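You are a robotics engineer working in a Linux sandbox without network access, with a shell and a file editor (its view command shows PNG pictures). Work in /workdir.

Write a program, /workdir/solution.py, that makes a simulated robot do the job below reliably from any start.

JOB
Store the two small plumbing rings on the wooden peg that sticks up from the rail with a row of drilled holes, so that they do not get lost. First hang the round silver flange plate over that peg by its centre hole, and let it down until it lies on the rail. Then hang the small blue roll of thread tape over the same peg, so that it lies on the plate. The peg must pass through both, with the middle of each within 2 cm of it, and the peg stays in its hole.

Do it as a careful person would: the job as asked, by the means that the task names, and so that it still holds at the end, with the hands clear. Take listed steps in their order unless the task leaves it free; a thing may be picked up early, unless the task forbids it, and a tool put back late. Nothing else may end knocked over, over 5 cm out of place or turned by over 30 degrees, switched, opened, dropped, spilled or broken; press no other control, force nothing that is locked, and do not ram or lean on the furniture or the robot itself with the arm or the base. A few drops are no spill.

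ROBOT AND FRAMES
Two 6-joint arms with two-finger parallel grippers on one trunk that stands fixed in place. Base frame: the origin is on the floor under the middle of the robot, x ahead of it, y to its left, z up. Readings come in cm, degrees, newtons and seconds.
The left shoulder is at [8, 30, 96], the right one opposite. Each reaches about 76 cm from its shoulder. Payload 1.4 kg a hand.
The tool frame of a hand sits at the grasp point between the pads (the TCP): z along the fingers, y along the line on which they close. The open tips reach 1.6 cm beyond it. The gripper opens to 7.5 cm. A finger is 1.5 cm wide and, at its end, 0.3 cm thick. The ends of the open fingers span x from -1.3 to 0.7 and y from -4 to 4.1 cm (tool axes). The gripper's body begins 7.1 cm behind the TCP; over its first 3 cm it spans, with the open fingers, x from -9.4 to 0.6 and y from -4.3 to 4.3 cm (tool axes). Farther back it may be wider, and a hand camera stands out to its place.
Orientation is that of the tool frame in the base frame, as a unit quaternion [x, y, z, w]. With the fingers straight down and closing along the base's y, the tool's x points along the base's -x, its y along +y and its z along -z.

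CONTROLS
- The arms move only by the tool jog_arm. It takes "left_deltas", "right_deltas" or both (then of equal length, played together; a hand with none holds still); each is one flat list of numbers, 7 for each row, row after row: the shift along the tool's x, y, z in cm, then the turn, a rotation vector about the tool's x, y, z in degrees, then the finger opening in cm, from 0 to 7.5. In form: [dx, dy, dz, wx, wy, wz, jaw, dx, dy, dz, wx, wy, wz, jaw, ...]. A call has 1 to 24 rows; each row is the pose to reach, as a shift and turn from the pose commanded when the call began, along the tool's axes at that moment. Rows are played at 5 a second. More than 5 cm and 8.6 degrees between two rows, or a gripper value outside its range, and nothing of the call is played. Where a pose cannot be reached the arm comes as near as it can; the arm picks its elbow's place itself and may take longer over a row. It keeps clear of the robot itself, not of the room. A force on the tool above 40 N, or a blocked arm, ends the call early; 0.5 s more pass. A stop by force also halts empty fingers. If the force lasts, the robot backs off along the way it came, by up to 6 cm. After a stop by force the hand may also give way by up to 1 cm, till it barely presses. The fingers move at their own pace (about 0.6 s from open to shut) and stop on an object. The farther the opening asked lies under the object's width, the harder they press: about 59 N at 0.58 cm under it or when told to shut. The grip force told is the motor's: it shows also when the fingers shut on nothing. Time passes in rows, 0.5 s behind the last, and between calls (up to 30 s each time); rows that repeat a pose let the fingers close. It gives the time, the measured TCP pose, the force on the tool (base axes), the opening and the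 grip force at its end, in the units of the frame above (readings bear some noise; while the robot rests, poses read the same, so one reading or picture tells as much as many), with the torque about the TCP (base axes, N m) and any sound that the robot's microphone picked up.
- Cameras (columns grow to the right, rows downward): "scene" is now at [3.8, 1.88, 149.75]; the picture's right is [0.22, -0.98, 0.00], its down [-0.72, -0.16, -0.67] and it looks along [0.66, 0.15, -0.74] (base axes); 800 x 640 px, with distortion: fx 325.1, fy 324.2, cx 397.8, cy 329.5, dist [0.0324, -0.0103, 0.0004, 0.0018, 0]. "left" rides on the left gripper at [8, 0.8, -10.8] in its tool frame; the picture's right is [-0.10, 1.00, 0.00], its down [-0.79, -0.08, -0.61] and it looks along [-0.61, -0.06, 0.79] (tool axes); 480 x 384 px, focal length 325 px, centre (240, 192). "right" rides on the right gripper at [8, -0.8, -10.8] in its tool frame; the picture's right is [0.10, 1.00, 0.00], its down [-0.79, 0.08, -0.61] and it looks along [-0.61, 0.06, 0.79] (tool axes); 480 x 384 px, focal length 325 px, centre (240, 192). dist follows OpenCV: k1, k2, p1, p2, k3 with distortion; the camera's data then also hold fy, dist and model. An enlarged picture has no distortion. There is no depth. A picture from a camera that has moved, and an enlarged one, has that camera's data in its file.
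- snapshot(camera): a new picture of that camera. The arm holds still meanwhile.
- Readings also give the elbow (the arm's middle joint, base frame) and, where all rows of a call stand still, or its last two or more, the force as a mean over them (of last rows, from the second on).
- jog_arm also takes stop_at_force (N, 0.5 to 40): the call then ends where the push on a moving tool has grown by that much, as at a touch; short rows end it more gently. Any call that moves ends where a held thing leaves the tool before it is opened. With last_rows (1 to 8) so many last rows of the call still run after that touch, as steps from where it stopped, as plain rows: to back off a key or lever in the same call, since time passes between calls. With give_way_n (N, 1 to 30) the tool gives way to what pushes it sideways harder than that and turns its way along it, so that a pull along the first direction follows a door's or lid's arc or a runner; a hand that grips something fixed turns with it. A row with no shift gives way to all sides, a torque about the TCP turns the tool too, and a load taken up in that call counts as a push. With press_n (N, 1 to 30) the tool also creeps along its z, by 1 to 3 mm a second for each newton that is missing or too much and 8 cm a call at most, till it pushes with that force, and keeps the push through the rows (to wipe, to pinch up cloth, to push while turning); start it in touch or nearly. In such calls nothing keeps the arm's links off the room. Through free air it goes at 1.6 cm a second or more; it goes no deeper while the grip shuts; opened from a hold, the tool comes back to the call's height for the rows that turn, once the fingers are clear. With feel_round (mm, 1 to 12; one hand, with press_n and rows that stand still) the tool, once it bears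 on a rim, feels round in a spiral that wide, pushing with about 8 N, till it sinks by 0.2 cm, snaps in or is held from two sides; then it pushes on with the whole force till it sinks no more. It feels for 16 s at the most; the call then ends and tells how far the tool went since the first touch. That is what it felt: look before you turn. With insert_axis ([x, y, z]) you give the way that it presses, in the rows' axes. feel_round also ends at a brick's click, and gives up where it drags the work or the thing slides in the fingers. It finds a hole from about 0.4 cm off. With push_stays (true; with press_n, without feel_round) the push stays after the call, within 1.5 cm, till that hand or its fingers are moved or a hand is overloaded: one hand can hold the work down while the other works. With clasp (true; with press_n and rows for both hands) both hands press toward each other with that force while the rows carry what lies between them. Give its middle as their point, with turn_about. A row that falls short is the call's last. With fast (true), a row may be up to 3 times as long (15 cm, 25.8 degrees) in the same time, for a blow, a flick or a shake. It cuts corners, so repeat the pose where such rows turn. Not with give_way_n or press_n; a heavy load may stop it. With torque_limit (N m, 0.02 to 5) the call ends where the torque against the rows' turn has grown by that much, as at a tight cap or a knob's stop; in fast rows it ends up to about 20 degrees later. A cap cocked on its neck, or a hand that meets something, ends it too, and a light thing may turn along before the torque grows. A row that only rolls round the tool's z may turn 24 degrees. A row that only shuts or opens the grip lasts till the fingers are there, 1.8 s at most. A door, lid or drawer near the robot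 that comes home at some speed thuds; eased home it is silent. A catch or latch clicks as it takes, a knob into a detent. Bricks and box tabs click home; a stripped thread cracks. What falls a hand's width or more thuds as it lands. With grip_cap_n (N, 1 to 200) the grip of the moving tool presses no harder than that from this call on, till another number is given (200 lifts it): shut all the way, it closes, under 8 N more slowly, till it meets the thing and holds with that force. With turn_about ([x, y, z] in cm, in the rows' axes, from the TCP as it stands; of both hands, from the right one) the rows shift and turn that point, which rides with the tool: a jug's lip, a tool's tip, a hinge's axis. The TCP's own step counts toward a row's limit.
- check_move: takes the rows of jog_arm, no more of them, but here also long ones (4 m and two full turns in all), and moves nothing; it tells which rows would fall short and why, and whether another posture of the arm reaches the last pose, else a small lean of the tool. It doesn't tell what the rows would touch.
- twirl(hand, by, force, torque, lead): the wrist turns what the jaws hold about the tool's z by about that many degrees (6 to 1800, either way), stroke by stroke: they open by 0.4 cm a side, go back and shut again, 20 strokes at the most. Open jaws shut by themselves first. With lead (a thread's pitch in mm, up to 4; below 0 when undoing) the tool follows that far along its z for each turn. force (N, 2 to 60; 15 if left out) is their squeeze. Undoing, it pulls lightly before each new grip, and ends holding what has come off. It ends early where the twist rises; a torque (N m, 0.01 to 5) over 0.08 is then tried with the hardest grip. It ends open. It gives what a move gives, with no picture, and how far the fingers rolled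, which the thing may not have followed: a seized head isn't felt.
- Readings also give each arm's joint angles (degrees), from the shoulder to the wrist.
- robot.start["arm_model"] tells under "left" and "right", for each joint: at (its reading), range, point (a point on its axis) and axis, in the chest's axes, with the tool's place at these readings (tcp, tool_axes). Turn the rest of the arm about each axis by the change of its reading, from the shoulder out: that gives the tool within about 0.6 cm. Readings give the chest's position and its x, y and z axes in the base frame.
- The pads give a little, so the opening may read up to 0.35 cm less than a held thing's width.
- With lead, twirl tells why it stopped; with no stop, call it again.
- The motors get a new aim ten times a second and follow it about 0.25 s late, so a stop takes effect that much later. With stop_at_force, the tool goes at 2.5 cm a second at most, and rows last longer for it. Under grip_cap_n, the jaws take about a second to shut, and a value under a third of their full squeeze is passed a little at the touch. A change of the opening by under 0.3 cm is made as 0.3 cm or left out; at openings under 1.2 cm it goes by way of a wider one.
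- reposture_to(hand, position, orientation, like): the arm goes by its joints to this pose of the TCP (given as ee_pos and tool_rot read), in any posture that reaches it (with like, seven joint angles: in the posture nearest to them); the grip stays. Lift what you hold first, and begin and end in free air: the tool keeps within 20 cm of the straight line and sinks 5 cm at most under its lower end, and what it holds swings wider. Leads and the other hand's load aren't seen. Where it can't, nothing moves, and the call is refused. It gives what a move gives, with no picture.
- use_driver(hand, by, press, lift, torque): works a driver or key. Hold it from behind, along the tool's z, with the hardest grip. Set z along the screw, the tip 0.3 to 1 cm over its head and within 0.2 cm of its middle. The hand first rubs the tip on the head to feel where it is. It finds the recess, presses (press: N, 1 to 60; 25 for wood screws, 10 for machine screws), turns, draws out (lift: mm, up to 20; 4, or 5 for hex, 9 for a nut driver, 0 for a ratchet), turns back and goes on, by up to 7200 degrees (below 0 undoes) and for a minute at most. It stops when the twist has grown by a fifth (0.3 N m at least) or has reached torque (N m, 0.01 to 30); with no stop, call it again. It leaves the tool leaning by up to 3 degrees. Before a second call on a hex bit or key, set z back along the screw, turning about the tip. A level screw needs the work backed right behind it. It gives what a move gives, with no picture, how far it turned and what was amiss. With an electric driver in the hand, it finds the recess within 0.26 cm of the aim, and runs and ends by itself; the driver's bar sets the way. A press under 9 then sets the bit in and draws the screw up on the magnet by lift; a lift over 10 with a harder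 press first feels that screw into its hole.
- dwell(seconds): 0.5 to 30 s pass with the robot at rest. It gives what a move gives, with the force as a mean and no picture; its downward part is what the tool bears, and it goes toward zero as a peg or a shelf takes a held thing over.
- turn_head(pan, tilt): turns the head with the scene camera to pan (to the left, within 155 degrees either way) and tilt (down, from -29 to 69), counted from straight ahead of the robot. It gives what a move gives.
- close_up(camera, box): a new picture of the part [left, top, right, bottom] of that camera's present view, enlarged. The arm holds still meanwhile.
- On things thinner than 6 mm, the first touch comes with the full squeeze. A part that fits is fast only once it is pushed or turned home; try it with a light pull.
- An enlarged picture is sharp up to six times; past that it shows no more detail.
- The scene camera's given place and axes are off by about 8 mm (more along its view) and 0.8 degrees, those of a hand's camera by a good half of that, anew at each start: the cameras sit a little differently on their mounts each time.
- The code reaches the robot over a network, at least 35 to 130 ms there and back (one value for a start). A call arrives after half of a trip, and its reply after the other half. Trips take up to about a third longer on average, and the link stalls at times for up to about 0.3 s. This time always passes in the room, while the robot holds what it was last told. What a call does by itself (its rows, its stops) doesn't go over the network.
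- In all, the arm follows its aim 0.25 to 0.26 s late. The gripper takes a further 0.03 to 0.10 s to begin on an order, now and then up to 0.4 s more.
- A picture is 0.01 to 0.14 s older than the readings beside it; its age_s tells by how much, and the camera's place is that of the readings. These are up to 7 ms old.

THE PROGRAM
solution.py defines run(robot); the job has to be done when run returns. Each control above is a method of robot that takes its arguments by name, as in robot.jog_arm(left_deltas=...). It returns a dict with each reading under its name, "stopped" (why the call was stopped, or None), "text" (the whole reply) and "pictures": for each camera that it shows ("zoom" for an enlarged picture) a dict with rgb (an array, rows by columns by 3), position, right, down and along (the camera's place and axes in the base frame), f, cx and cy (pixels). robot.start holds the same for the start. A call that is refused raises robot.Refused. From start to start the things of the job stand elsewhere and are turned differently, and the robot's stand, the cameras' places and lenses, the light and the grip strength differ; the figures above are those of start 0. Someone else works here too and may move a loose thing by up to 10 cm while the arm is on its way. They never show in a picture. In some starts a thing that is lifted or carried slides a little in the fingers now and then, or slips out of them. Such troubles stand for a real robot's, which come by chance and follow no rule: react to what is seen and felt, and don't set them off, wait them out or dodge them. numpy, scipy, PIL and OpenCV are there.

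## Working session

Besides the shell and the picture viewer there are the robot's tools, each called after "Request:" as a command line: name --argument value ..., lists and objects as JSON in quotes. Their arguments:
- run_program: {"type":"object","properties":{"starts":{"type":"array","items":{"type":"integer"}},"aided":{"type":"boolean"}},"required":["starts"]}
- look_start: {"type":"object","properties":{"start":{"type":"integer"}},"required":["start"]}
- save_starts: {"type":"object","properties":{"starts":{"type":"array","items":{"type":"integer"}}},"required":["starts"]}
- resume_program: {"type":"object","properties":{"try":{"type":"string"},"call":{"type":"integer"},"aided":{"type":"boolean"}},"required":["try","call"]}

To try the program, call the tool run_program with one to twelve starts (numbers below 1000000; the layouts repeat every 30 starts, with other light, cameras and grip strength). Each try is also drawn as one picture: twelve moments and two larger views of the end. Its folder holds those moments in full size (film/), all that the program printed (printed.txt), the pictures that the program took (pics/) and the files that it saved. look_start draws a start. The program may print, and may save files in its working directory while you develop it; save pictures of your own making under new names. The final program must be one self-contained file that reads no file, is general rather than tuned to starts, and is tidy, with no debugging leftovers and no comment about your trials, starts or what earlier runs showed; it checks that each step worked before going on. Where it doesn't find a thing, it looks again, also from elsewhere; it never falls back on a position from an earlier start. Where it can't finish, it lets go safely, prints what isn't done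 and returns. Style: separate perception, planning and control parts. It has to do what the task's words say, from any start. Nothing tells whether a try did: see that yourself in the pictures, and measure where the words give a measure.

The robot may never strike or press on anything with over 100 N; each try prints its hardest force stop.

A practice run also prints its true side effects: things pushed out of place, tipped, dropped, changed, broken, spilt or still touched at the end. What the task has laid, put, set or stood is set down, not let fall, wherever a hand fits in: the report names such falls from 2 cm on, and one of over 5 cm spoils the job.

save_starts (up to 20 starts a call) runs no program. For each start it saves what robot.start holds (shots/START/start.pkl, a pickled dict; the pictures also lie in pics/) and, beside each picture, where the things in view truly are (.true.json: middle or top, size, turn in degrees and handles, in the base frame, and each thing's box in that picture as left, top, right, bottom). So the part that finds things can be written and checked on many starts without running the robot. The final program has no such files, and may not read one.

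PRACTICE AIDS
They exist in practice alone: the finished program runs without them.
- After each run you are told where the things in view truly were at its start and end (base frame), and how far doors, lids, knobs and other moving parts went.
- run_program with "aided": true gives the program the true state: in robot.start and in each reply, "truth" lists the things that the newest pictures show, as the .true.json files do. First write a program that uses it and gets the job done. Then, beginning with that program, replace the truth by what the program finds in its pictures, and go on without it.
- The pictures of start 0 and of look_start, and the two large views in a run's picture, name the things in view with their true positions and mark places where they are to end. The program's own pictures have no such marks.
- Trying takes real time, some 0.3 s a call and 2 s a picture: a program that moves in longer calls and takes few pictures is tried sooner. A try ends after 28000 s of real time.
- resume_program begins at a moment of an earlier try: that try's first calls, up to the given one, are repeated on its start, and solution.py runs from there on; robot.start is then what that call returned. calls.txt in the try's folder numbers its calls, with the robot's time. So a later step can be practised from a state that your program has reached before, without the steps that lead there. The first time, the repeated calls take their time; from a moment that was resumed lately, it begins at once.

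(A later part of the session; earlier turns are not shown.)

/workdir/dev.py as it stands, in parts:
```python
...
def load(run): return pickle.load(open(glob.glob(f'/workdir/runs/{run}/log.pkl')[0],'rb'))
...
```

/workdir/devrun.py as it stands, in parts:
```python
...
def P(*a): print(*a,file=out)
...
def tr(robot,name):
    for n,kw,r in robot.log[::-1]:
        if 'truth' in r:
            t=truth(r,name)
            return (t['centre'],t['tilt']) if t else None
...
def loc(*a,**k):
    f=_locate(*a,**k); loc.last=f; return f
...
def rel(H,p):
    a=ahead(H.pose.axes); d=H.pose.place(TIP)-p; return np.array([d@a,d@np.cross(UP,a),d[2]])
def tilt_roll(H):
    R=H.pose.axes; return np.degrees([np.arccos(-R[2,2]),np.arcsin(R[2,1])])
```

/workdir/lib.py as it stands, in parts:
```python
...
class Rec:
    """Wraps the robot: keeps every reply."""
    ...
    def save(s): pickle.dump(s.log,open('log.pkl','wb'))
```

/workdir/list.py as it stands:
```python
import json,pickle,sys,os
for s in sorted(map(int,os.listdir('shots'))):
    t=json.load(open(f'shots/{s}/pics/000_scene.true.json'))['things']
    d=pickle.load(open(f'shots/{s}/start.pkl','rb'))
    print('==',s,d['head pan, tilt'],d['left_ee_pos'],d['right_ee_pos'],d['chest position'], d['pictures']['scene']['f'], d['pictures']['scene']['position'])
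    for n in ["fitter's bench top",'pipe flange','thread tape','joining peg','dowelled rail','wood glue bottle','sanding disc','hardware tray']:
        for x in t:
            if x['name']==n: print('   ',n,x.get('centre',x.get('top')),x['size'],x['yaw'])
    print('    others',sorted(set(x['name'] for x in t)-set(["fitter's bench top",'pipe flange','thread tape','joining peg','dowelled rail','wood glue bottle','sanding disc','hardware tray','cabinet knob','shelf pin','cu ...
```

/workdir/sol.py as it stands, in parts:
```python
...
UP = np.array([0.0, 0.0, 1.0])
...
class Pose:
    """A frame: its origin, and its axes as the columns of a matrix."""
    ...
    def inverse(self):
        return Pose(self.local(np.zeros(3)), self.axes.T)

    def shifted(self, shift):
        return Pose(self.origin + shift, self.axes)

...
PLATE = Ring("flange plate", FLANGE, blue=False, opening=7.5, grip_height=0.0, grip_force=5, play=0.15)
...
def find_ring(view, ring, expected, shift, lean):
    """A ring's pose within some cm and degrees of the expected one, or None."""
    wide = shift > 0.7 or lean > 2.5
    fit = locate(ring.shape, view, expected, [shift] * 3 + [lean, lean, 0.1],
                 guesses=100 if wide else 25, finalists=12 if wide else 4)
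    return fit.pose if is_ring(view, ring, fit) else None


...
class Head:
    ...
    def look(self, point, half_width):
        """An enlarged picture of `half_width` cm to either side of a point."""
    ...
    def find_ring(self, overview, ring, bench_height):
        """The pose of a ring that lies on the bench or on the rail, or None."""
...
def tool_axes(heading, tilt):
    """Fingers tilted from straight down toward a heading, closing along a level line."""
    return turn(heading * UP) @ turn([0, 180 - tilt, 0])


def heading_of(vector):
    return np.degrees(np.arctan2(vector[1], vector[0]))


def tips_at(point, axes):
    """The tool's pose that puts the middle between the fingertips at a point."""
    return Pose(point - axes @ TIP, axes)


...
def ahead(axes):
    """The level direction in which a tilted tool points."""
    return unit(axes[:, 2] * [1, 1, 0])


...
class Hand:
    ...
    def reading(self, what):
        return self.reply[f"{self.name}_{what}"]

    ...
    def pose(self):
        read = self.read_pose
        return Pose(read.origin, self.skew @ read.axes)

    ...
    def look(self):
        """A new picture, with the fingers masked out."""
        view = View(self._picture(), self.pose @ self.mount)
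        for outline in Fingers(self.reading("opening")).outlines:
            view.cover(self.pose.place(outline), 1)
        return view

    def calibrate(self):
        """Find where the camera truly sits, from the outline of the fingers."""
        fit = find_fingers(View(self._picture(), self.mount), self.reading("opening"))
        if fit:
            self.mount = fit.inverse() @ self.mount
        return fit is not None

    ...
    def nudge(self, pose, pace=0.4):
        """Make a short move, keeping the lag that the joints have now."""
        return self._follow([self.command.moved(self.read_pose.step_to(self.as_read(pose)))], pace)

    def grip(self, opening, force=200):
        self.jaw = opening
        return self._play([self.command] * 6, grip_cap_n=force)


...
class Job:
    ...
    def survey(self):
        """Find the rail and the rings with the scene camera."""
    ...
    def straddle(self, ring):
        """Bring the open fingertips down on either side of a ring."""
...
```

```bash
cd /workdir && cat solution.py devrun.py build.py dev.py lib.py devfit.py
```

```text
import sys; sys.path.insert(0,'/workdir')
from devrun import *
def run(robot):
    robot=Rec(robot)
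    try: go(robot)
    finally: robot.save()
class J(Job):
    def see_lying(s,ring,*a):
        try: c=Job.see_lying(s,ring,*a)
        except Setback: P('   lost',loc.last.support); raise
        P('   see',round(loc.last.support,2),rel(s.hand,c),tilt_roll(s.hand)); return c
def go(robot):
    j=J(robot); H=j.hand; H.calibrate(); j.survey(); P(j.scene_error,turn_vector(H.skew),j.layout.peg.origin,[p.origin for p in j.layout.rings.values()])
    for cap,press,fwd in TRIALS:
        robot.tag=f'{cap} {press} {fwd}'; P('TRIAL',robot.tag)
        try: c,ax=j.straddle(PLATE)
        except Setback: j.survey(); c,ax=j.straddle(PLATE)
        def see(tag,exp,sh,le):
            p=find_ring(H.look(),PLATE,exp,sh,le)
            P(' ',tag,round(loc.last.support,2),rel(H,loc.last.pose.origin),round(loc.last.pose.lean,1),tilt_roll(H),H.reading('opening'),H.reading('gripper_force'),H.pose.origin,tr(robot,'pipe flange'))
            return loc.last.pose
        H.nudge(tips_at(c-press*UP+fwd*ahead(ax),ax)); p=see('down',Pose(c),.4,1)
        H.grip(0,cap); H.grip(0,cap); p=see('shut',p,.4,2); held=H.pose.inverse()@p; low=H.pose
        H.nudge(H.pose.shifted((3.5+press)*UP)); see('up  ',H.pose@held,.4,2.4)
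        if H.reading('opening')>5:
            a=H.command; lat=ax[:,1]
            H._follow([a.shifted(3*lat),a.shifted(-2*lat),a],1.5); H._play([H.command]*24); see('shook',H.pose@held,.4,2.4)
            for k in range(2): H.nudge(low.shifted(-.1*UP))
        H.grip(7.5)
TRIALS=[(5,.2,0),(10,.2,0),(3,.2,0),(20,.2,0),(5,1,0)]
import sys,time; sys.path.insert(0,'/workdir')
from lib import Rec,truth
import sol
from sol import *
np.set_printoptions(linewidth=250,suppress=True,precision=2)
out=open('dbg.txt','w',1)
def P(*a): print(*a,file=out)
TN={'flange plate':'pipe flange','roll of tape':'thread tape'}
def tr(robot,name):
    for n,kw,r in robot.log[::-1]:
        if 'truth' in r:
            t=truth(r,name)
            return (t['centre'],t['tilt']) if t else None
_locate=sol.locate
def loc(*a,**k):
    f=_locate(*a,**k); loc.last=f; return f
sol.locate=loc
def rel(H,p):
    a=ahead(H.pose.axes); d=H.pose.place(TIP)-p; return np.array([d@a,d@np.cross(UP,a),d[2]])
def tilt_roll(H):
    R=H.pose.axes; return np.degrees([np.arccos(-R[2,2]),np.arcsin(R[2,1])])
import glob,sys
out=sys.argv[1] if len(sys.argv)>1 else '/workdir/sol.py'
open(out,'w').write('\n\n'.join(open(f).read() for f in sorted(glob.glob('/workdir/src/p*.py'))))
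import pickle,glob,cv2,numpy as np
def load(run): return pickle.load(open(glob.glob(f'/workdir/runs/{run}/log.pkl')[0],'rb'))
def pics(log):
    for i,(n,kw,r) in enumerate(log):
        for c,p in r.get('pictures',{}).items():
            yield i,kw.get('tag','start'),kw.get('camera',c),c,p,r
def tr(log,name,i=None):
    for n,kw,r in (log if i is None else log[:i+1][::-1]):
        for t in r.get('truth',[]):
            if t['name']==name: return t
def sheet(ims,cols,W,out='/workdir/pics/m.png'):
    o=[]
    for lab,im in ims:
        im=cv2.resize(np.ascontiguousarray(im),(W,W*4//5),interpolation=cv2.INTER_AREA if im.shape[1]>W else cv2.INTER_CUBIC)
        cv2.putText(im,str(lab),(5,18),0,0.5,(0,0,0),3); cv2.putText(im,str(lab),(5,18),0,0.5,(255,255,0),1); o.append(im)
    while len(o)%cols: o.append(o[0]*0)
    cv2.imwrite(out,np.vstack([np.hstack(o[i:i+cols]) for i in range(0,len(o),cols)])[:,:,::-1])
import numpy as np, pickle
from scipy.spatial.transform import Rotation as Rot
from scipy.optimize import least_squares
BASE=np.array([6.,30.])
def tool_rot(az,tilt,roll=0):
    a,t=np.radians([az,tilt])
    z=np.array([np.sin(t)*np.cos(a),np.sin(t)*np.sin(a),-np.cos(t)])
    y=np.array([-np.sin(a),np.cos(a),0])
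    return np.column_stack([np.cross(y,z),y,z])@Rot.from_euler('z',roll,degrees=True).as_matrix()
def azim(p): return np.degrees(np.arctan2(p[1]-BASE[1],p[0]-BASE[0]))
class Kin:
    def __init__(s,start,hand='left'):
        m=start['arm_model'][hand]; s.at=np.array(m['at']); s.pt=np.array(m['point'])+start['chest position']; s.ax=np.array(m['axis'])
        s.tcp=np.array(m['tcp'])+start['chest position']; s.R=np.array(m['tool_axes']).T; s.rng=np.array(m['range'])
    def fk(s,q):
        p=s.tcp.copy(); R=s.R.copy()
        for i in range(6,-1,-1):
            if i==2: continue
            r=Rot.from_rotvec(s.ax[i]/np.linalg.norm(s.ax[i])*np.radians(q[i]-s.at[i])).as_matrix()
            p=s.pt[i]+r@(p-s.pt[i]); R=r@R
        return p,R
    def ik(s,p,R,q0=None):
        idx=[0,1,3,4,5,6]
        def f(x):
            q=np.zeros(7); q[idx]=x; pp,RR=s.fk(q)
            return np.r_[pp-p,Rot.from_matrix(RR@R.T).as_rotvec()*20]
        q0=s.at if q0 is None else q0
        lo=s.rng[idx,0].copy(); lo[2]=14
        r=least_squares(f,np.array(q0)[idx],bounds=(lo,s.rng[idx,1]))
        q=np.zeros(7); q[idx]=r.x
        return q,np.linalg.norm(r.fun)
def px(p,X):
    d=np.array(X)-p['position']; z=d@p['along']
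    return np.array([p['cx']+p['f']*(d@p['right'])/z, p['cy']+p['f']*(d@p['down'])/z])
class Arm:
    def __init__(s,robot,hand='left'):
        s.robot=robot; s.hand=hand; s.r=robot.start; s.jaw=7.5; s.log=[]
        s.cp,s.cR=s.p.copy(),s.R.copy()
    @property
    def p(s): return np.array(s.r[s.hand+'_ee_pos'])
    @property
    def R(s): return Rot.from_quat(s.r[s.hand+'_tool_rot']).as_matrix()
    def cmd(s,p,R=None,jaw=None,step=3.,hold=0,**kw):
        R=s.cR if R is None else R
        jaw=s.jaw if jaw is None else jaw
        d=s.cR.T@(np.array(p)-s.cp); w=np.degrees(Rot.from_matrix(s.cR.T@R).as_rotvec())
        n=max(1,int(np.ceil(max(np.linalg.norm(d)/step,np.linalg.norm(w)/6))))
        rows=[np.r_[d*k/n,w*k/n,jaw] for k in range(1,n+1)]
        rows+=[rows[-1]]*hold
        s.r=s.robot.jog_arm(**{s.hand+'_deltas':[float(v) for v in np.concatenate(rows)]},**kw)
        s.cp,s.cR,s.jaw=np.array(p,float),R,jaw
        s.show()
        return s.r
    def show(s):
        r=s.r;h=s.hand
        print('t',r['time'],'cmd',s.cp.round(2),'err',(s.p-s.cp).round(2),'rot',np.degrees(Rot.from_matrix(s.cR.T@s.R).as_rotvec()).round(1),'F',r[h+'_wrist_force'],'T',r[h+'_ft_torque'],'jaw',r[h+'_opening'],r[h+'_gripper_force'],'q',r[h+'_joint angles'],r['stopped'] or '')
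    def go(s,p,R=None,**kw):
        R=s.R if R is None else R
        return s.cmd(s.cp+np.array(p)-s.p,R@s.R.T@s.cR,**kw)
def truth(r,n):
    for t in r['truth']:
        if t['name']==n: return t
def zoom_at(robot,cam,pic,X,w):
    u,v=px(pic,X); H,W=pic['rgb'].shape[:2]
    u=np.clip(u,w,W-w); v=np.clip(v,.8*w,H-.8*w)
    return robot.close_up(camera=cam,box=[float(u-w),float(v-w*.8),float(u+w),float(v+w*.8)])
NAMES=['pipe flange','thread tape','joining peg','dowelled rail']
class Rec:
    """Wraps the robot: keeps every reply."""
    def __init__(s,robot):
        s._r=robot; s.start=robot.start; s.Refused=robot.Refused; s.log=[('start',{},s._strip(robot.start))]; s.tag=''
    def _strip(s,r):
        d={k:v for k,v in r.items() if k not in('text',)}
        if 'truth' in d: d['truth']=[t for t in d['truth'] if t['name'] in NAMES]
        return d
    def __getattr__(s,n):
        f=getattr(s._r,n)
        def g(**kw):
            r=f(**kw); s.log.append((n,dict(kw,tag=s.tag),s._strip(r))); return r
        return g
    def save(s): pickle.dump(s.log,open('log.pkl','wb'))
from sol import *
from dev import *
from scipy.sparse import lil_matrix
def campose(p): return Pose(p['position'],np.column_stack([p['right'],p['down'],p['along']]))
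def ortho(P): return Pose(P.origin,Rotation.from_matrix(P.axes).as_matrix())
def toolpose(r,h='left'): return Pose(r[h+'_ee_pos'],Rotation.from_quat(r[h+'_tool_rot']).as_matrix())
def overlay(view,items,flip=True,k=2,crop=None):
    im=cv2.resize(view.rgb,None,fx=k,fy=k,interpolation=cv2.INTER_CUBIC)
    im[cv2.resize(view.free,None,fx=k,fy=k,interpolation=cv2.INTER_NEAREST)==0,0]=90
    for j,(shape,pose) in enumerate(items):
        _,px,_=view.trace(shape,pose)
        for u in (px+.5)*k-.5: cv2.circle(im,tuple(int(x) for x in np.round(u*16).clip(-1e5,1e5)),20,[(0,255,0),(255,0,255),(0,255,255)][j%3],-1,cv2.LINE_AA,4)
    if crop is not None:
        u=view.project(crop[0])*k; w=crop[1]*view.focal/view.depth(crop[0])*k
        im=cv2.getRectSubPix(im,(int(2*w),int(1.6*w)),(float(u[0]),float(u[1])))
    return im[::-1,::-1] if flip else im
def bundle(make,x0,xs,obs,rounds=3,blur=1.5):
    """obs: list of [views,pose,expected,spread,arg]; make(x,arg)->shape"""
    x=np.array(x0,float)
    for it in range(rounds):
        H=np.diag(1/np.array(xs,float)**2); b=H@(np.array(x0)-x); sup=[]
        for o in obs:
            views,pose,exp,spread,arg=o
            sh=make(x,arg); f=refine(sh,views[0],pose,exp,spread,blurs=(2.5,1.7,1.2,1.2)); pose=o[1]=f.pose; sup.append(f.support)
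            Js=[];ts=[];ws=[]
            for v in views:
                eye=pose.local(v.camera.origin)
                def allp(s): return np.concatenate([p[0] for p in s.edges(eye)])
                pts,px,n=v.trace(sh,pose); seen=v.shows(px)
                shown=np.concatenate([p[2] for p in sh.edges(eye)])
                cols=[]
                for j in range(6):
                    d=np.zeros(6); d[j]=1e-3
                    cols.append(np.sum((v.project(pose.moved(d).place(allp(sh)[shown]))-px)*n,1)/1e-3)
                for j in range(len(x)):
                    d=np.zeros(len(x)); d[j]=1e-6
                    a=allp(make(x+d,arg))
                    cols.append(np.sum((v.project(pose.place(a[shown]))-px)*n,1)/1e-6 if len(a)==len(shown) else np.zeros(len(px)))
                off,st=v.edges_across(px,n,6); m=st*np.exp(-.5*(off/blur)**2); mass=m.sum(1)
                Js.append(np.array(cols).T[seen]); ts.append(((m*off).sum(1)/(mass+1e-9))[seen]); ws.append((mass/(mass+.3))[seen])
            J=np.vstack(Js);t=np.concatenate(ts);w=np.concatenate(ws)/4
            A=(J.T*w)@J; g=(J.T*w)@t; S=np.diag(1/np.array(spread,float)**2)
            A[:6,:6]+=S; g[:6]-=S@exp.step_to(pose)
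            K=A[6:,:6]@np.linalg.inv(A[:6,:6]); H+=A[6:,6:]-K@A[:6,6:]; b+=g[6:]-K@g[:6]
        x=x+np.linalg.solve(H,b)
        print(it,'support',np.mean(sup).round(3),np.min(sup).round(3),x.round(3))
    print('sd',np.sqrt(np.diag(np.linalg.inv(H))).round(3))
    return x
STARTS=[31,32,33,34,39,40,45,47,48,51]
np.set_printoptions(linewidth=200,suppress=True)
NOM=ortho(Pose([8,.8,-10.8],np.column_stack([[-.098,.995,0],[-.787,-.078,-.612],[-.609,-.06,.791]])))
def mount_of(r):
    v=View(r['pictures']['left'],NOM)
    f=locate(Fingers(r["left_opening"]),v,Pose([0,0,0]),[.7,.7,.8,.4,.4,.4],.12,40,5)
    return f.pose.inverse()@NOM,f
def handview(p,M,op=7.49):
    tool=ortho(campose(p))@NOM.inverse()
    v=View(p,tool@M)
    for o in Fingers(op).outlines: v.cover(tool.place(o),1)
    return v,tool
```

View /workdir/start0/pics/000_scene.png

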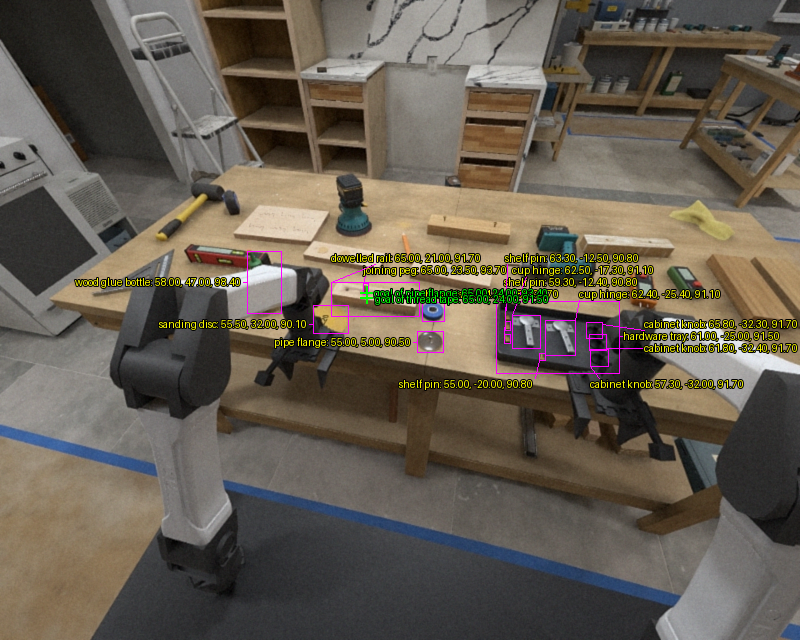

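```bash
cd /workdir && ls runs runs/015_start32 && cat runs/015_start32/dbg.txt && cat start0/pics/000_scene.json | head -50
```

```text
runs:
003_start0
004_start0
005_start0
006_start0
007_start0
008_start0
009_start0
010_start31
010_start32
010_start33
010_start34
010_start39
010_start40
010_start45
010_start47
010_start48
010_start51
011_start31
011_start45
012_start45
013_start33
014_start33
015_start32

runs/015_start32:
calls.txt
dbg.txt
film
film.png
log.pkl
pics
printed.txt
solution.py
[-0.29  0.16  2.02] [0.48 0.32 0.  ] [70.23 23.35 93.29] [array([60.26,  5.01, 89.54]), array([57.85, 20.91, 89.92])]
TRIAL 5 0.2 0
   see 0.79 [-2.4  0.4  3.1] [45.96  0.39]
   see 0.75 [-0.19  0.09  3.93] [47.67  0.44]
   see 0.69 [-0.01 -0.11  2.53] [45.85 -0.03]
   see 0.73 [-0.11 -0.11  1.44] [45.41 -0.05]
   see 0.67 [ 0.02 -0.07  0.37] [46.02 -0.07]
  down 0.67 [ 0.08 -0.08  0.26] 0.0 [46.24 -0.11] 7.5 0.0 [59.74  5.09 91.8 ] ([60.0, 5.0, 90.5], 0)
  shut 0.68 [0.31 0.   0.23] 0.2 [46.75 -0.04] 6.04 3.1 [59.83  4.97 91.8 ] ([60.0, 5.0, 90.5], 0)
  up   0.74 [0.18 0.   0.25] 0.9 [45.2  -0.12] 6.04 3.1 [59.6   5.14 93.92] ([59.7, 5.1, 92.5], 1)
  shook 0.79 [0.21 0.01 0.25] 0.7 [45.39 -0.28] 6.04 2.3 [59.61  4.96 94.18] ([59.7, 4.8, 92.8], 1)
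TRIAL 10 0.2 0
   see 0.76 [-2.25  0.05  4.08] [46.58  0.08]
   see 0.75 [-0.44 -0.07  3.45] [46.16 -0.02]
   see 0.69 [-0.22 -0.06  2.38] [45.37 -0.05]
   see 0.71 [ 0.24 -0.05  1.97] [46.24  0.05]
   see 0.68 [-0.07 -0.04  0.6 ] [45.66 -0.05]
   see 0.7 [-0.01 -0.03  0.55] [45.85 -0.  ]
  down 0.67 [ 0.06 -0.01  0.24] 0.1 [46.25  0.07] 7.49 0.1 [59.88  5.02 91.82] ([60.2, 4.8, 90.5], 0)
  shut 0.67 [0.37 0.01 0.5 ] 0.1 [47.68  0.02] 5.7 7.6 [60.26  4.92 92.03] ([60.3, 4.8, 90.5], 0)
  up   0.72 [0.09 0.02 0.83] 0.2 [46.55  0.08] 4.96 0.1 [59.92  4.87 92.46] ([60.3, 4.8, 90.5], 0)
TRIAL 3 0.2 0
   see 0.76 [-2.32 -0.01  3.98] [46.04  0.05]
   see 0.74 [-0.31 -0.    3.68] [47.18 -0.  ]
   see 0.69 [0.07 0.11 2.51] [45.78  0.15]
   see 0.72 [-0.11  0.09  1.28] [45.3  -0.04]
   see 0.71 [0.08 0.1  0.55] [45.95  0.12]
  down 0.68 [0.06 0.1  0.24] 0.1 [46.02  0.29] 7.45 0.0 [59.98  4.84 91.78] ([60.3, 4.8, 90.5], 0)
  shut 0.7 [0.37 0.   0.22] 0.3 [47.19  0.24] 6.0 1.5 [60.21  4.72 91.8 ] ([60.4, 4.9, 90.5], 0)
  up   0.77 [0.34 0.03 1.03] 0.2 [46.27  0.36] 4.41 0.1 [60.07  4.83 92.72] ([60.2, 4.9, 90.5], 0)
TRIAL 20 0.2 0
   see 0.79 [-2.3  -0.19  3.64] [45.72 -0.23]
   see 0.73 [-0.15 -0.06  3.55] [46.73  0.04]
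   see 0.73 [-0.04 -0.05  2.91] [46.29 -0.29]
   see 0.71 [ 0.14 -0.02  1.58] [46.05 -0.2 ]
   see 0.66 [-0.04  0.14  0.26] [45.73  0.17]
  down 0.66 [-0.05  0.14  0.26] 0.1 [45.84  0.15] 7.5 0.1 [59.89  5.08 91.75] ([60.2, 4.9, 90.5], 0)
  shut 0.75 [ 1.35 -0.1   1.07] 0.3 [49.57  0.14] 0.0 20.5 [61.08  4.72 92.66] ([60.4, 5.1, 90.5], 0)
  up   0.23 [ 1.8  -0.35  0.75] 3.8 [48.67  0.2 ] 0.0 20.8 [61.02  4.79 95.51] ([60.4, 5.1, 90.5], 0)
TRIAL 5 1 0
   see 0.79 [-2.76 -0.17  3.73] [44.92  0.08]
   see 0.72 [ 0.13 -0.15  3.64] [47.14  0.2 ]
   see 0.69 [-0.15 -0.18  2.53] [45.87  0.05]
   see 0.69 [ 0.06 -0.04  1.75] [45.97 -0.07]
   see 0.65 [-0.02  0.06  0.27] [46.04 -0.06]
  down 0.66 [-0.02  0.07  0.25] 0.1 [46.55  0.01] 7.49 0.1 [60.11  5.38 91.74] ([60.4, 5.1, 90.5], 0)
  shut 0.64 [0.48 0.01 0.5 ] 0.3 [48.65  0.27] 5.68 3.5 [60.72  5.14 91.98] ([60.7, 5.2, 90.5], 0)
  up   0.71 [0.32 0.01 0.99] 0.1 [46.35  0.23] 3.42 0.2 [60.22  5.47 92.64] ([60.3, 5.4, 90.4], 0)
{"position": [3.8, 1.88, 149.75], "right": [0.2179, -0.976, 0.0], "down": [-0.722, -0.1612, -0.6728], "along": [0.6566, 0.1466, -0.7398], "f": 325.1, "cx": 397.8, "cy": 329.5, "fy": 324.2, "dist": [0.0324, -0.0103, 0.0004, 0.0018, 0], "model": "radial", "age_s": 0.053}
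```

```bash
cd /workdir && python -c "
import pickle
l=pickle.load(open('runs/015_start32/log.pkl','rb'))
print(l[0][2]['arm_model']['left']['range'])
for n,kw,r in l:
    if n=='jog_arm' and kw['tag'].startswith(('5 0.2','10 ')): print(kw['tag'],r['time'],r['left_ee_pos'],r['left_wrist_force'],r['left_ft_torque'],r['left_opening'],r['left_gripper_force'],kw.get('grip_cap_n'))
"
cat > solution.py <<'EOF'
import sys; sys.path.insert(0,'/workdir')
from devrun import *
def run(robot):
    robot=Rec(robot)
    try: go(robot)
    finally: robot.save()
def go(robot):
    j=Job(robot); H=j.hand; H.calibrate(); j.survey()
    for cap,press,fwd in TRIALS:
        robot.tag=f'{cap} {press} {fwd}'; P('TRIAL',robot.tag)
        try: c,ax=j.straddle(PLATE)
        except Setback: j.survey(); c,ax=j.straddle(PLATE)
        def see(tag,exp,sh,le):
            p=find_ring(H.look(),PLATE,exp,sh,le)
            P(' ',tag,round(loc.last.support,2),rel(H,loc.last.pose.origin),round(loc.last.pose.lean,1),tilt_roll(H),H.reading('opening'),H.reading('gripper_force'),H.reading('wrist_force'),tr(robot,'pipe flange'))
            return loc.last.pose
        H.nudge(tips_at(c-press*UP+fwd*ahead(ax),ax)); H.grip(6.6); p=see('down',Pose(c),.4,1)
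        H.grip(0,cap); p=see('shut',p,.4,2); held=H.pose.inverse()@p; low=H.pose
        H.nudge(H.pose.shifted((2.5+press)*UP),pace=.2); see('up  ',H.pose@held,.4,2.4)
        o=[]
        for f in (6,7,8,10,12,15,20,30):
            if H.reading('opening')>5 and f>cap: H.grip(0,f); o.append((f,H.reading('opening'),H.reading('gripper_force')))
        P('  ',o)
        if H.reading('opening')>5:
            see('hard',H.pose@held,.4,2.4)
            for k in range(2): H.nudge(low.shifted(-.1*UP))
        H.grip(7.5)
TRIALS=[(5,0,0),(5,0,-.3),(5,0,-.6),(5,0.3,-.3),(7,0,-.3),(7,0,-.6),(5,0,-1),(7,0.3,-.6),(5,0,.3),(12,0,-.4)]
EOF
```

```text
[[-148.0, 173.0], [-88.0, 118.0], [0.0, 0.0], [2.0, 175.0], [-88.0, 88.0], [2.0, 178.0], [-118.0, 118.0]]
5 0.2 0 14.6 [57.56, 6.44, 94.75] [6.2, -2.7, -0.1] [0.0, 0.05, -0.03] 7.5 0.0 None
5 0.2 0 17.8 [59.37, 5.2, 95.47] [-5.5, 2.7, -1.6] [-0.03, -0.04, -0.08] 7.5 0.1 None
5 0.2 0 20.1 [59.56, 5.0, 94.11] [-6.5, 2.2, -2.7] [0.02, -0.07, -0.02] 7.5 0.1 None
5 0.2 0 22.2 [59.51, 5.02, 93.01] [0.8, 0.3, 1.4] [0.05, 0.04, -0.02] 7.5 0.1 None
5 0.2 0 24.1 [59.6, 4.98, 91.95] [0.5, -0.2, 1.8] [0.04, 0.07, -0.07] 7.5 0.1 None
5 0.2 0 25.9 [59.74, 5.09, 91.8] [-0.2, 0.0, 3.9] [0.15, 0.08, 0.07] 7.5 0.0 None
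5 0.2 0 28.9 [59.83, 4.98, 91.8] [-1.1, 0.1, 2.1] [0.02, 0.09, -0.02] 6.04 3.1 5
5 0.2 0 30.7 [59.83, 4.97, 91.8] [-1.8, 0.5, 1.2] [0.05, 0.08, -0.02] 6.04 3.1 5
5 0.2 0 34.2 [59.6, 5.14, 93.92] [-2.5, 2.3, -2.3] [-0.01, -0.08, -0.01] 6.04 3.1 None
5 0.2 0 37.3 [59.58, 4.95, 94.15] [-4.2, 1.1, -2.4] [-0.02, -0.06, 0.01] 6.04 3.4 None
5 0.2 0 42.7 [59.61, 4.96, 94.18] [-3.2, 1.1, -1.8] [-0.01, -0.05, 0.05] 6.04 2.3 None
5 0.2 0 45.5 [59.79, 4.95, 91.89] [2.8, -0.8, 1.8] [-0.01, 0.06, 0.0] 6.04 3.2 None
5 0.2 0 47.7 [60.44, 4.75, 92.48] [3.9, -1.9, 1.5] [0.01, 0.03, 0.0] 4.2 0.2 None
5 0.2 0 49.8 [60.35, 4.72, 92.42] [-0.5, 0.4, 0.3] [0.02, -0.02, 0.01] 7.49 0.0 200
10 0.2 0 51.6 [57.7, 5.92, 95.69] [5.1, -3.4, 1.5] [-0.02, -0.05, 0.0] 7.49 0.2 None
10 0.2 0 54.8 [59.34, 5.11, 95.03] [-6.1, 3.1, -2.2] [-0.03, -0.03, 0.06] 7.49 0.1 None
10 0.2 0 56.8 [59.55, 4.98, 94.0] [0.5, 0.4, -0.3] [0.06, 0.1, 0.02] 7.49 0.0 None
10 0.2 0 58.8 [59.98, 4.76, 93.5] [-0.6, 0.0, 0.7] [0.03, 0.07, 0.0] 7.49 0.0 None
10 0.2 0 60.5 [59.75, 5.02, 92.18] [2.6, -1.9, 1.5] [0.02, 0.07, 0.05] 7.49 0.2 None
10 0.2 0 62.1 [59.82, 5.01, 92.13] [2.0, -0.9, 2.2] [-0.01, 0.09, -0.03] 7.49 0.1 None
10 0.2 0 64.0 [59.88, 5.02, 91.82] [4.9, -2.5, 4.3] [0.16, -0.02, 0.14] 7.49 0.1 None
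10 0.2 0 67.2 [60.26, 4.92, 92.03] [0.0, -1.0, 1.9] [0.06, 0.03, 0.03] 5.7 7.8 10
10 0.2 0 69.0 [60.26, 4.92, 92.03] [-0.7, 0.3, 1.3] [0.06, 0.02, 0.03] 5.7 7.6 10
10 0.2 0 70.5 [59.92, 4.87, 92.46] [0.5, -0.1, -0.9] [-0.04, -0.11, -0.06] 4.96 0.1 None
10 0.2 0 72.9 [60.0, 4.89, 92.51] [1.9, 0.2, 0.0] [0.0, -0.03, -0.01] 7.45 0.1 200
```

Request:
run_program --starts '[32]' --aided true

```text
start 32: the program ran to its end; ended at 325 s after 226 calls; force stops 0; side effects: none; picture: runs/016_start32/film.png
truly, at the start (base frame, cm): pipe flange middle [60.0, 5.0, 90.5], turned 0.0 degrees; fitter's bench top top [98.0, 5.0, 90.0], turned 90.0 degrees; thread tape middle [57.7, 20.9, 90.7], turned 95.0 degrees; sanding disc middle [60.5, 32.0, 90.1], turned 0.0 degrees; cabinet knob middle [62.3, -32.0, 91.7], turned 65.0 degrees; cabinet knob middle [61.7, -36.8, 91.7], turned 70.0 degrees; hardware tray middle [66.0, -25.0, 91.5], turned 90.0 degrees; cabinet knob middle [66.8, -32.4, 91.7], turned 93.0 degrees; cabinet knob middle [66.4, -37.1, 91.7], turned 84.0 degrees; cup hinge middle [67.4, -25.4, 91.1], turned -171.0 degrees; wood glue bottle middle [63.0, 47.0, 98.4], turned 60.0 degrees; shelf pin middle [64.3, -12.4, 90.8], turned -163.0 degrees; joining peg middle [70.0, 23.5, 93.7], turned 0.0 degrees; cup hinge middle [67.5, -17.3, 91.1], turned -177.0 degrees; cabinet knob middle [70.8, -32.3, 91.7], turned 95.0 degrees; dowelled rail middle [70.0, 21.0, 91.7], turned 90.0 degrees
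truly, at the end (base frame, cm): pipe flange middle [54.2, -0.4, 90.5], turned -6.0 degrees; fitter's bench top top [98.0, 5.0, 90.0], turned 90.0 degrees; thread tape middle [57.7, 20.9, 90.7], turned 95.0 degrees; shelf pin middle [64.3, -12.4, 90.8], turned -163.0 degrees; shelf pin middle [68.3, -12.5, 90.8], turned -171.0 degrees; shelf pin middle [71.7, -12.4, 90.8], turned -165.0 degrees; cup hinge middle [67.5, -17.3, 91.1], turned -177.0 degrees; cabinet knob middle [62.3, -32.0, 91.7], turned 65.0 degrees; cabinet knob middle [61.7, -36.8, 91.7], turned 70.0 degrees; dowelled rail middle [70.0, 21.0, 91.7], turned 90.0 degrees; hardware tray middle [66.0, -25.0, 91.5], turned 90.0 degrees; cabinet knob middle [66.8, -32.4, 91.7], turned 93.0 degrees; cabinet knob middle [66.4, -37.1, 91.7], turned 84.0 degrees; joining peg middle [70.0, 23.5, 93.7], turned 0.0 degrees; cup hinge middle [67.4, -25.4, 91.1], turned -171.0 degrees; hinge stile screw middle [83.8, 0.9, 94.5], slid to 0.0 (shut 0.0, open 1.4)
truly, parts that move: hinge stile screw slides from 0 (shut) to 14 (open) mm: 0 at the start, 0 to 0 on the way, 0 at the end
```

```bash
cd /workdir && cat runs/016_start32/dbg.txt
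```

```text
TRIAL 5 0 0
  down 0.69 [0.17 0.07 0.22] 0.1 [46.38 -0.15] 6.59 0.0 [0.2, -0.9, 3.4] ([57.6, -2.7, 90.5], 0)
  shut 0.7 [0.3  0.02 0.24] 0.3 [47.3 -0.2] 6.0 5.6 [-3.9, 1.7, 0.0] ([57.9, -2.8, 90.5], 0)
  up   0.65 [0.13 0.08 0.26] 0.8 [45.73 -0.12] 6.0 5.4 [-4.1, 2.2, -1.7] ([57.5, -2.6, 91.6], 0)
   [(6, 6.0, 6.1), (7, 6.0, 5.1), (8, 6.0, 5.3), (10, 5.99, 8.7), (12, 5.99, 9.0), (15, 4.77, 0.1)]
TRIAL 5 0 -0.3
  down 0.66 [ 0.05 -0.09  0.22] 0.2 [47.08  0.02] 6.57 0.1 [-0.3, 0.2, 1.7] ([57.9, -2.6, 90.5], 0)
  shut 0.65 [ 0.56 -0.03  0.86] 0.5 [48.81 -0.06] 4.48 0.2 [-4.0, 1.9, -1.4] ([58.1, -2.8, 90.5], 0)
  up   0.18 [0.64 0.58 0.88] 3.2 [48.04 -0.02] 0.0 37.7 [-4.0, 2.2, -2.0] ([58.1, -2.7, 90.5], 0)
   []
TRIAL 5 0 -0.6
  down 0.67 [0.12 0.09 0.21] 0.1 [47.55  0.  ] 6.59 0.8 [5.3, -3.0, 3.1] ([58.1, -2.7, 90.5], 0)
  shut 0.69 [0.18 0.   0.19] 0.2 [47.66 -0.01] 6.02 6.4 [4.3, -2.5, 2.8] ([58.1, -2.7, 90.5], 0)
  up   0.68 [0.06 0.   0.24] 0.3 [45.08  0.05] 6.0 6.5 [-3.8, 1.9, -2.4] ([57.4, -2.3, 91.3], 0)
   [(6, 6.0, 6.7), (7, 6.0, 6.6), (8, 6.0, 6.4), (10, 6.0, 6.3), (12, 3.31, 0.0)]
TRIAL 5 0.3 -0.3
  down 0.67 [0.14 0.04 0.2 ] 0.3 [46.87  0.02] 6.59 1.7 [4.0, -3.6, 3.4] ([57.4, -2.4, 90.5], 0)
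  shut 0.69 [ 0.2  -0.    0.19] 0.2 [47.14 -0.01] 6.02 6.7 [2.3, -1.2, 2.7] ([57.5, -2.4, 90.5], 0)
  up   0.68 [-0.16  0.05  0.29] 0.3 [45.05  0.03] 6.0 6.6 [-3.0, 1.1, -2.2] ([56.9, -1.9, 91.2], 1)
   [(6, 6.0, 6.5), (7, 6.0, 6.4), (8, 6.0, 6.0), (10, 6.0, 6.1), (12, 4.5, 0.0)]
TRIAL 7 0 -0.3
  down 0.7 [0.17 0.01 0.2 ] 0.2 [46.59 -0.03] 6.59 0.1 [3.6, -1.7, 1.2] ([57.1, -2.1, 90.5], 0)
  shut 0.7 [0.11 0.   0.62] 0.3 [47.46  0.11] 5.7 5.8 [1.5, -0.2, 1.0] ([57.2, -2.2, 90.5], 0)
  up   0.72 [ 0.12 -0.01  1.02] 0.3 [47.3   0.12] 3.19 0.0 [1.6, -0.6, -0.1] ([57.2, -2.2, 90.5], 0)
   []
TRIAL 7 0 -0.6
  down 0.67 [ 0.03 -0.08  0.22] 0.3 [47.7   0.21] 6.59 0.1 [1.8, -1.7, 2.1] ([57.2, -2.2, 90.5], 0)
  shut 0.67 [0.16 0.01 0.19] 0.4 [47.71  0.17] 6.02 6.6 [-2.9, 1.0, 1.3] ([57.2, -2.2, 90.5], 0)
  up   0.66 [-0.06  0.05  0.26] 0.9 [45.    0.13] 6.02 7.0 [-4.1, 2.1, -1.7] ([56.5, -1.8, 91.5], 1)
   [(8, 6.02, 6.6), (10, 6.02, 6.0), (12, 4.83, 0.1)]
TRIAL 5 0 -1
  down 0.66 [0.11 0.07 0.21] 0.2 [48.16 -0.02] 6.59 0.3 [5.2, -2.9, 2.0] ([56.6, -1.7, 90.5], 0)
  shut 0.66 [ 0.01 -0.03  0.24] 0.1 [48.05 -0.  ] 6.0 6.2 [4.0, -2.2, 1.4] ([56.6, -1.7, 90.5], 0)
  up   0.76 [ 0.08 -0.    0.27] 0.1 [44.4   0.04] 5.99 5.8 [-0.3, 0.3, -2.1] ([55.5, -1.0, 90.5], 0)
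   [(6, 5.99, 4.2), (7, 5.99, 5.4), (8, 5.99, 4.7), (10, 5.97, 8.6), (12, 5.97, 9.2), (15, 2.96, 0.0)]
TRIAL 7 0.3 -0.6
  down 0.69 [0.16 0.01 0.2 ] 0.3 [47.37  0.01] 6.61 0.8 [2.8, -1.6, 3.1] ([55.5, -1.0, 90.5], 0)
  shut 0.68 [ 0.2  -0.    0.18] 0.3 [47.52  0.05] 6.02 5.0 [2.6, -2.0, 3.0] ([55.5, -1.0, 90.5], 0)
  up   0.75 [0.22 0.01 0.19] 0.6 [44.51  0.08] 6.02 5.0 [-2.5, 1.1, -1.6] ([54.7, -0.5, 90.9], 0)
   [(8, 6.02, 4.9), (10, 3.04, 0.1)]
TRIAL 5 0 0.3
  down 0.74 [ 0.19 -0.13  0.22] 0.3 [46.04 -0.05] 6.59 0.0 [-6.0, 3.6, 0.2] ([54.7, -0.5, 90.5], 0)
  shut 0.71 [ 0.7  -0.01  0.85] 0.4 [47.94  0.03] 4.28 0.1 [2.4, -0.7, 1.2] ([54.9, -0.7, 90.5], 0)
  up   0.48 [-0.33  0.08  2.32] 5.9 [46.69 -0.07] 0.0 34.4 [-2.4, 0.8, -2.1] ([54.9, -0.7, 90.5], 0)
   []
TRIAL 12 0 -0.4
  down 0.67 [ 0.17 -0.04  0.2 ] 0.3 [47.31  0.08] 6.59 0.0 [1.0, -1.0, -0.2] ([54.9, -0.7, 90.5], 0)
  shut 0.69 [ 0.22 -0.01  0.22] 0.4 [47.38 -0.01] 5.99 10.3 [1.0, -0.1, 0.2] ([54.9, -0.8, 90.5], 0)
  up   0.7 [0.24 0.   0.23] 1.0 [44.37  0.03] 5.97 10.7 [-1.6, 0.5, -1.5] ([54.1, -0.3, 91.1], 1)
   [(15, 5.97, 9.9), (20, 3.95, 0.0)]
```

```bash
cd /workdir && python list.py 2>/dev/null | head -40; cat > solution.py <<'EOF'
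import sys; sys.path.insert(0,'/workdir')
from devrun import *
def run(robot):
    robot=Rec(robot)
    try: go(robot)
    finally: robot.save()
def go(robot):
    j=Job(robot); H=j.hand; H.calibrate(); j.survey()
    for tilt,cap,press,fwd in TRIALS:
        robot.tag=f'{tilt} {cap} {press} {fwd}'; P('TRIAL',robot.tag)
        sol.plan_grasp=lambda hand,layout,ring: tool_axes(heading_of(layout.rings[ring].origin-hand.kinematics.shoulder),tilt)
        try:
            try: c,ax=j.straddle(PLATE)
            except Setback: j.survey(); c,ax=j.straddle(PLATE)
        except Setback: P('lost'); j.survey(); continue
        def see(tag,exp,sh,le):
            p=find_ring(H.look(),PLATE,exp,sh,le)
            P(' ',tag,round(loc.last.support,2),rel(H,loc.last.pose.origin),round(loc.last.pose.lean,1),tilt_roll(H),H.reading('opening'),H.reading('gripper_force'),H.reading('wrist_force'),tr(robot,'pipe flange'),H.reading('joint angles')[3])
            return loc.last.pose
        H.nudge(tips_at(c-press*UP+fwd*ahead(ax),ax)); H.grip(6.6); p=see('down',Pose(c),.4,1)
        H.grip(0,cap); p=see('shut',p,.4,2); held=H.pose.inverse()@p; low=H.pose
        o=[]
        if H.reading('opening')>5:
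            H.nudge(H.pose.shifted((2.5+press)*UP),pace=.2); see('up  ',H.pose@held,.4,2.4)
        for f in (10,15,20,30,45,200):
            if H.reading('opening')>5 and f>cap: H.grip(0,f); o.append((f,H.reading('opening'),H.reading('gripper_force')))
        P('  ',o)
        if H.reading('opening')>5:
            see('hard',H.pose@held,.4,2.4)
            for k in range(2): H.nudge(low.shifted(-.1*UP))
        H.grip(7.5)
TRIALS=[(t,5,.3,-.5) for t in (40,33,26,20,52,56,46)]
EOF
```

```text
== 0 [12.6, 47.7] [39.71, 30.14, 88.52] [39.95, -29.93, 88.52] [-0.02, 0.0, 96.0] 325.1 [  3.8    1.88 149.75]
    fitter's bench top [93.0, 5.0, 90.0] [196.0, 86.0] 90.0
    pipe flange [55.0, 5.0, 90.5] [6.2, 6.2, 0.9] 0.0
    thread tape [64.5, 5.8, 90.7] [5.4, 5.4, 1.5] -92.0
    joining peg [65.0, 23.5, 93.7] [1.0, 1.0, 5.0] 0.0
    dowelled rail [65.0, 21.0, 91.7] [22.0, 5.0, 3.4] 90.0
    wood glue bottle [58.0, 47.0, 98.4] [5.2, 5.2, 16.8] 60.0
    sanding disc [55.5, 32.0, 90.1] [12.5, 12.5, 0.2] 0.0
    hardware tray [61.0, -25.0, 91.5] [30.0, 17.0, 3.0] 90.0
    others []
== 1 [21.5, 38.0] [39.71, 29.97, 88.48] [39.81, -29.72, 88.43] [0.0, -0.02, 96.01] 415.9 [  4.2    3.46 151.29]
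    fitter's bench top [98.0, 5.0, 90.0] [196.0, 86.0] 90.0
    pipe flange [60.0, 5.0, 90.5] [6.2, 6.2, 0.9] 0.0
    thread tape [57.2, 12.4, 90.7] [5.4, 5.4, 1.5] -89.0
    joining peg [70.0, 23.5, 93.7] [1.0, 1.0, 5.0] 0.0
    dowelled rail [70.0, 21.0, 91.7] [22.0, 5.0, 3.4] 90.0
    wood glue bottle [63.0, 47.0, 98.4] [5.2, 5.2, 16.8] 60.0
    sanding disc [60.5, 32.0, 90.1] [12.5, 12.5, 0.2] 0.0
    hardware tray [66.0, -25.0, 91.5] [30.0, 17.0, 3.0] 90.0
    others []
== 2 [20.3, 45.0] [39.72, 30.02, 88.49] [39.57, -30.06, 88.44] [-0.01, -0.0, 96.01] 348.5 [  3.72   3.07 150.17]
    fitter's bench top [98.0, 5.0, 90.0] [196.0, 86.0] 90.0
    pipe flange [60.0, 5.0, 90.5] [6.2, 6.2, 0.9] 0.0
    thread tape [57.7, 20.9, 90.7] [5.4, 5.4, 1.5] 95.0
    joining peg [70.0, 23.5, 93.7] [1.0, 1.0, 5.0] 0.0
    wood glue bottle [63.0, 47.0, 98.4] [5.2, 5.2, 16.8] 60.0
    sanding disc [60.5, 32.0, 90.1] [12.5, 12.5, 0.2] 0.0
    hardware tray [66.0, -25.0, 91.5] [30.0, 17.0, 3.0] 90.0
    others []
== 3 [10.9, 47.1] [39.95, 30.29, 88.7] [39.85, -29.99, 88.57] [0.0, -0.0, 96.0] 397.6 [  3.92   1.64 149.85]
    fitter's bench top [98.0, 0.0, 90.0] [196.0, 86.0] 90.0
    pipe flange [60.0, 0.0, 90.5] [6.2, 6.2, 0.9] 0.0
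    thread tape [60.9, 9.9, 90.7] [5.4, 5.4, 1.5] 141.0
    joining peg [70.0, 18.5, 93.7] [1.0, 1.0, 5.0] 0.0
    dowelled rail [70.0, 16.0, 91.7] [22.0, 5.0, 3.4] 90.0
    wood glue bottle [63.0, 42.0, 98.4] [5.2, 5.2, 16.8] 60.0
    sanding disc [60.5, 27.0, 90.1] [12.5, 12.5, 0.2] 0.0
    hardware tray [66.0, -30.0, 91.5] [30.0, 17.0, 3.0] 90.0
    others ['drawer pull']
== 4 [2.1, 58.5] [39.77, 30.11, 88.53] [39.4, -30.1, 88.48] [0.01, -0.0, 95.99] 351.5 [  2.78   0.27 148.24]
```

```bash
cd /workdir && python list.py 2>/dev/null | awk '/^==/{s=$2} /pipe flange/{f=$3 $4} /thread tape/{print s,f,$3 $4}' | tr -d '[' | paste - - -
```

```text
0 55.0,5.0, 64.5,5.8,	1 60.0,5.0, 57.2,12.4,	2 60.0,5.0, 57.7,20.9,
3 60.0,0.0, 60.9,9.9,	4 55.0,0.0, 50.7,11.8,	5 55.0,0.0, 56.6,14.8,
6 60.0,5.0, 60.2,21.2,	7 55.0,0.0, 56.9,14.3,	8 55.0,0.0, 53.4,8.7,
9 55.0,-5.0, 51.2,5.9,	10 60.0,5.0, 61.7,17.0,	11 55.0,0.0, 57.4,14.5,
12 55.0,0.0, 57.1,13.3,	13 55.0,0.0, 56.3,15.5,	14 55.0,-5.0, 52.7,6.0,
15 60.0,-5.0, 56.1,10.2,	16 55.0,-5.0, 56.2,7.5,	17 55.0,-5.0, 57.4,7.4,
18 60.0,-5.0, 58.7,5.6,	19 55.0,0.0, 57.3,11.5,	20 55.0,0.0, 55.8,13.3,
21 55.0,0.0, 53.6,17.1,	22 55.0,0.0, 50.5,15.7,	23 55.0,0.0, 50.6,12.3,
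24 55.0,-5.0, 51.3,8.0,	25 55.0,-5.0, 57.4,4.0,	26 55.0,-5.0, 54.9,7.9,
27 60.0,0.0, 58.8,15.0,	28 55.0,0.0, 50.7,17.0,	29 55.0,-5.0, 55.8,8.5,
```

Request:
run_program --starts '[35]' --aided true

```text
start 35: the program crashed; ended at 24 s after 16 calls; force stops 0; side effects: none; picture: runs/017_start35/film.png
truly, at the start (base frame, cm): pipe flange middle [55.0, 0.0, 90.5], turned 0.0 degrees; fitter's bench top top [93.0, 0.0, 90.0], turned 90.0 degrees; thread tape middle [56.6, 14.8, 90.7], turned -112.0 degrees; sanding disc middle [55.5, 27.0, 90.1], turned 0.0 degrees; hardware tray middle [61.0, -30.0, 91.5], turned 90.0 degrees; wood glue bottle middle [58.0, 42.0, 98.4], turned 60.0 degrees; shelf pin middle [59.3, -17.4, 90.8], turned -163.0 degrees; cup hinge middle [62.4, -30.4, 91.1], turned -171.0 degrees; cup hinge middle [62.5, -22.3, 91.1], turned -177.0 degrees; shelf pin middle [63.3, -17.5, 90.8], turned -171.0 degrees; joining peg middle [65.0, 18.5, 93.7], turned 0.0 degrees; dowelled rail middle [65.0, 16.0, 91.7], turned 90.0 degrees; shelf pin middle [66.7, -17.4, 90.8], turned -165.0 degrees; drawer pull middle [68.0, -58.0, 90.5], turned 80.0 degrees; digital level button middle [72.5, 54.8, 95.0], slid to -0.0 (shut 0.0, open 0.4); filled rail middle [82.0, 30.0, 90.9], turned 86.0 degrees
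truly, at the end (base frame, cm): pipe flange middle [54.8, 5.7, 90.5], turned 1.0 degrees; fitter's bench top top [93.0, 0.0, 90.0], turned 90.0 degrees; thread tape middle [56.6, 14.8, 90.7], turned -112.0 degrees; sanding disc middle [55.5, 27.0, 90.1], turned 0.0 degrees; hardware tray middle [61.0, -30.0, 91.5], turned 90.0 degrees; wood glue bottle middle [58.0, 42.0, 98.4], turned 60.0 degrees; shelf pin middle [59.3, -17.4, 90.8], turned -163.0 degrees; cabinet knob middle [61.8, -37.4, 91.7], turned 93.0 degrees; cup hinge middle [62.4, -30.4, 91.1], turned -171.0 degrees; cabinet knob middle [61.4, -42.1, 91.7], turned 84.0 degrees; cup hinge middle [62.5, -22.3, 91.1], turned -177.0 degrees; shelf pin middle [63.3, -17.5, 90.8], turned -171.0 degrees; cabinet knob middle [65.8, -37.3, 91.7], turned 95.0 degrees; joining peg middle [65.0, 18.5, 93.7], turned 0.0 degrees; cabinet knob middle [66.2, -41.8, 91.7], turned 110.0 degrees; shelf pin middle [66.7, -17.4, 90.8], turned -165.0 degrees
truly, parts that move: digital level button slides from 0 (shut) to 4 (open) mm: -0 at the start, -0 to -0 on the way, -0 at the end; hinge stile screw slides from 0 (shut) to 14 (open) mm: 0 at the start, 0 to 0 on the way, 0 at the end
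Traceback (most recent call last):
  File "solution.py", line 13, in go
    try: c,ax=j.straddle(PLATE)
              ~~~~~~~~~~^^^^^^^
  File "/workdir/sol.py", line 841, in straddle
    centre = self.see_lying(ring, 1.5, 2)
  File "/workdir/sol.py", line 828, in see_lying
    raise Setback(f"the {ring.name} is not where it was")
sol.Setback: the flange plate is not where it was

During handling of the above exception, another exception occurred:

Traceback (most recent call last):
  File "solution.py", line 5, in run
    try: go(robot)
         ~~^^^^^^^
  File "solution.py", line 14, in go
    except Setback: j.survey(); c,ax=j.straddle(PLATE)
                                     ~~~~~~~~~~^^^^^^^
  File "/workdir/sol.py", line 840, in straddle
    hand.travel(*plan_carry(hand, self.layout, tips_at(centre + 4.5 * UP - 2.5 * ahead(axes), axes)), pace=3)
    ~~~~~~~~~~~^^^^^^^^^^^^^^^^^^^^^^^^^^^^^^^^^^^^^^^^^^^^^^^^^^^^^^^^^^^^^^^^^^^^^^^^^^^^^^^^^^^^^^^^^^^^^^
  File "/workdir/sol.py", line 754, in travel
    return self._follow([self.as_read(pose) for pose in poses], pace)
           ~~~~~~~~~~~~^^^^^^^^^^^^^^^^^^^^^^^^^^^^^^^^^^^^^^^^^^^^^^
  File "/workdir/sol.py", line 750, in _follow
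    return self._play(rows + 2 * rows[-1:])
           ~~~~~~~~~~^^^^^^^^^^^^^^^^^^^^^^
  File "/workdir/sol.py", line 736, in _play
    self.reply = self.robot.jog_arm(**{f"{self.name}_deltas": [float(n) for n in rows]}, **options)
                 ~~~~~~~~~~~~~~~~~~^^^^^^^^^^^^^^^^^^^^^^^^^^^^^^^^^^^^^^^^^^^^^^^^^^^^^^^^^^^^^^^^
  File "/workdir/lib.py", line 79, in g
    r=f(**kw); s.log.append((n,dict(kw,tag=s.tag),s._strip(r))); return r
Refused: row 2 steps farther than a row can; nothing moved
```

```bash
cd /workdir && cat runs/017_start35/dbg.txt
```

```text
TRIAL 40 5 0.3 -0.5
```

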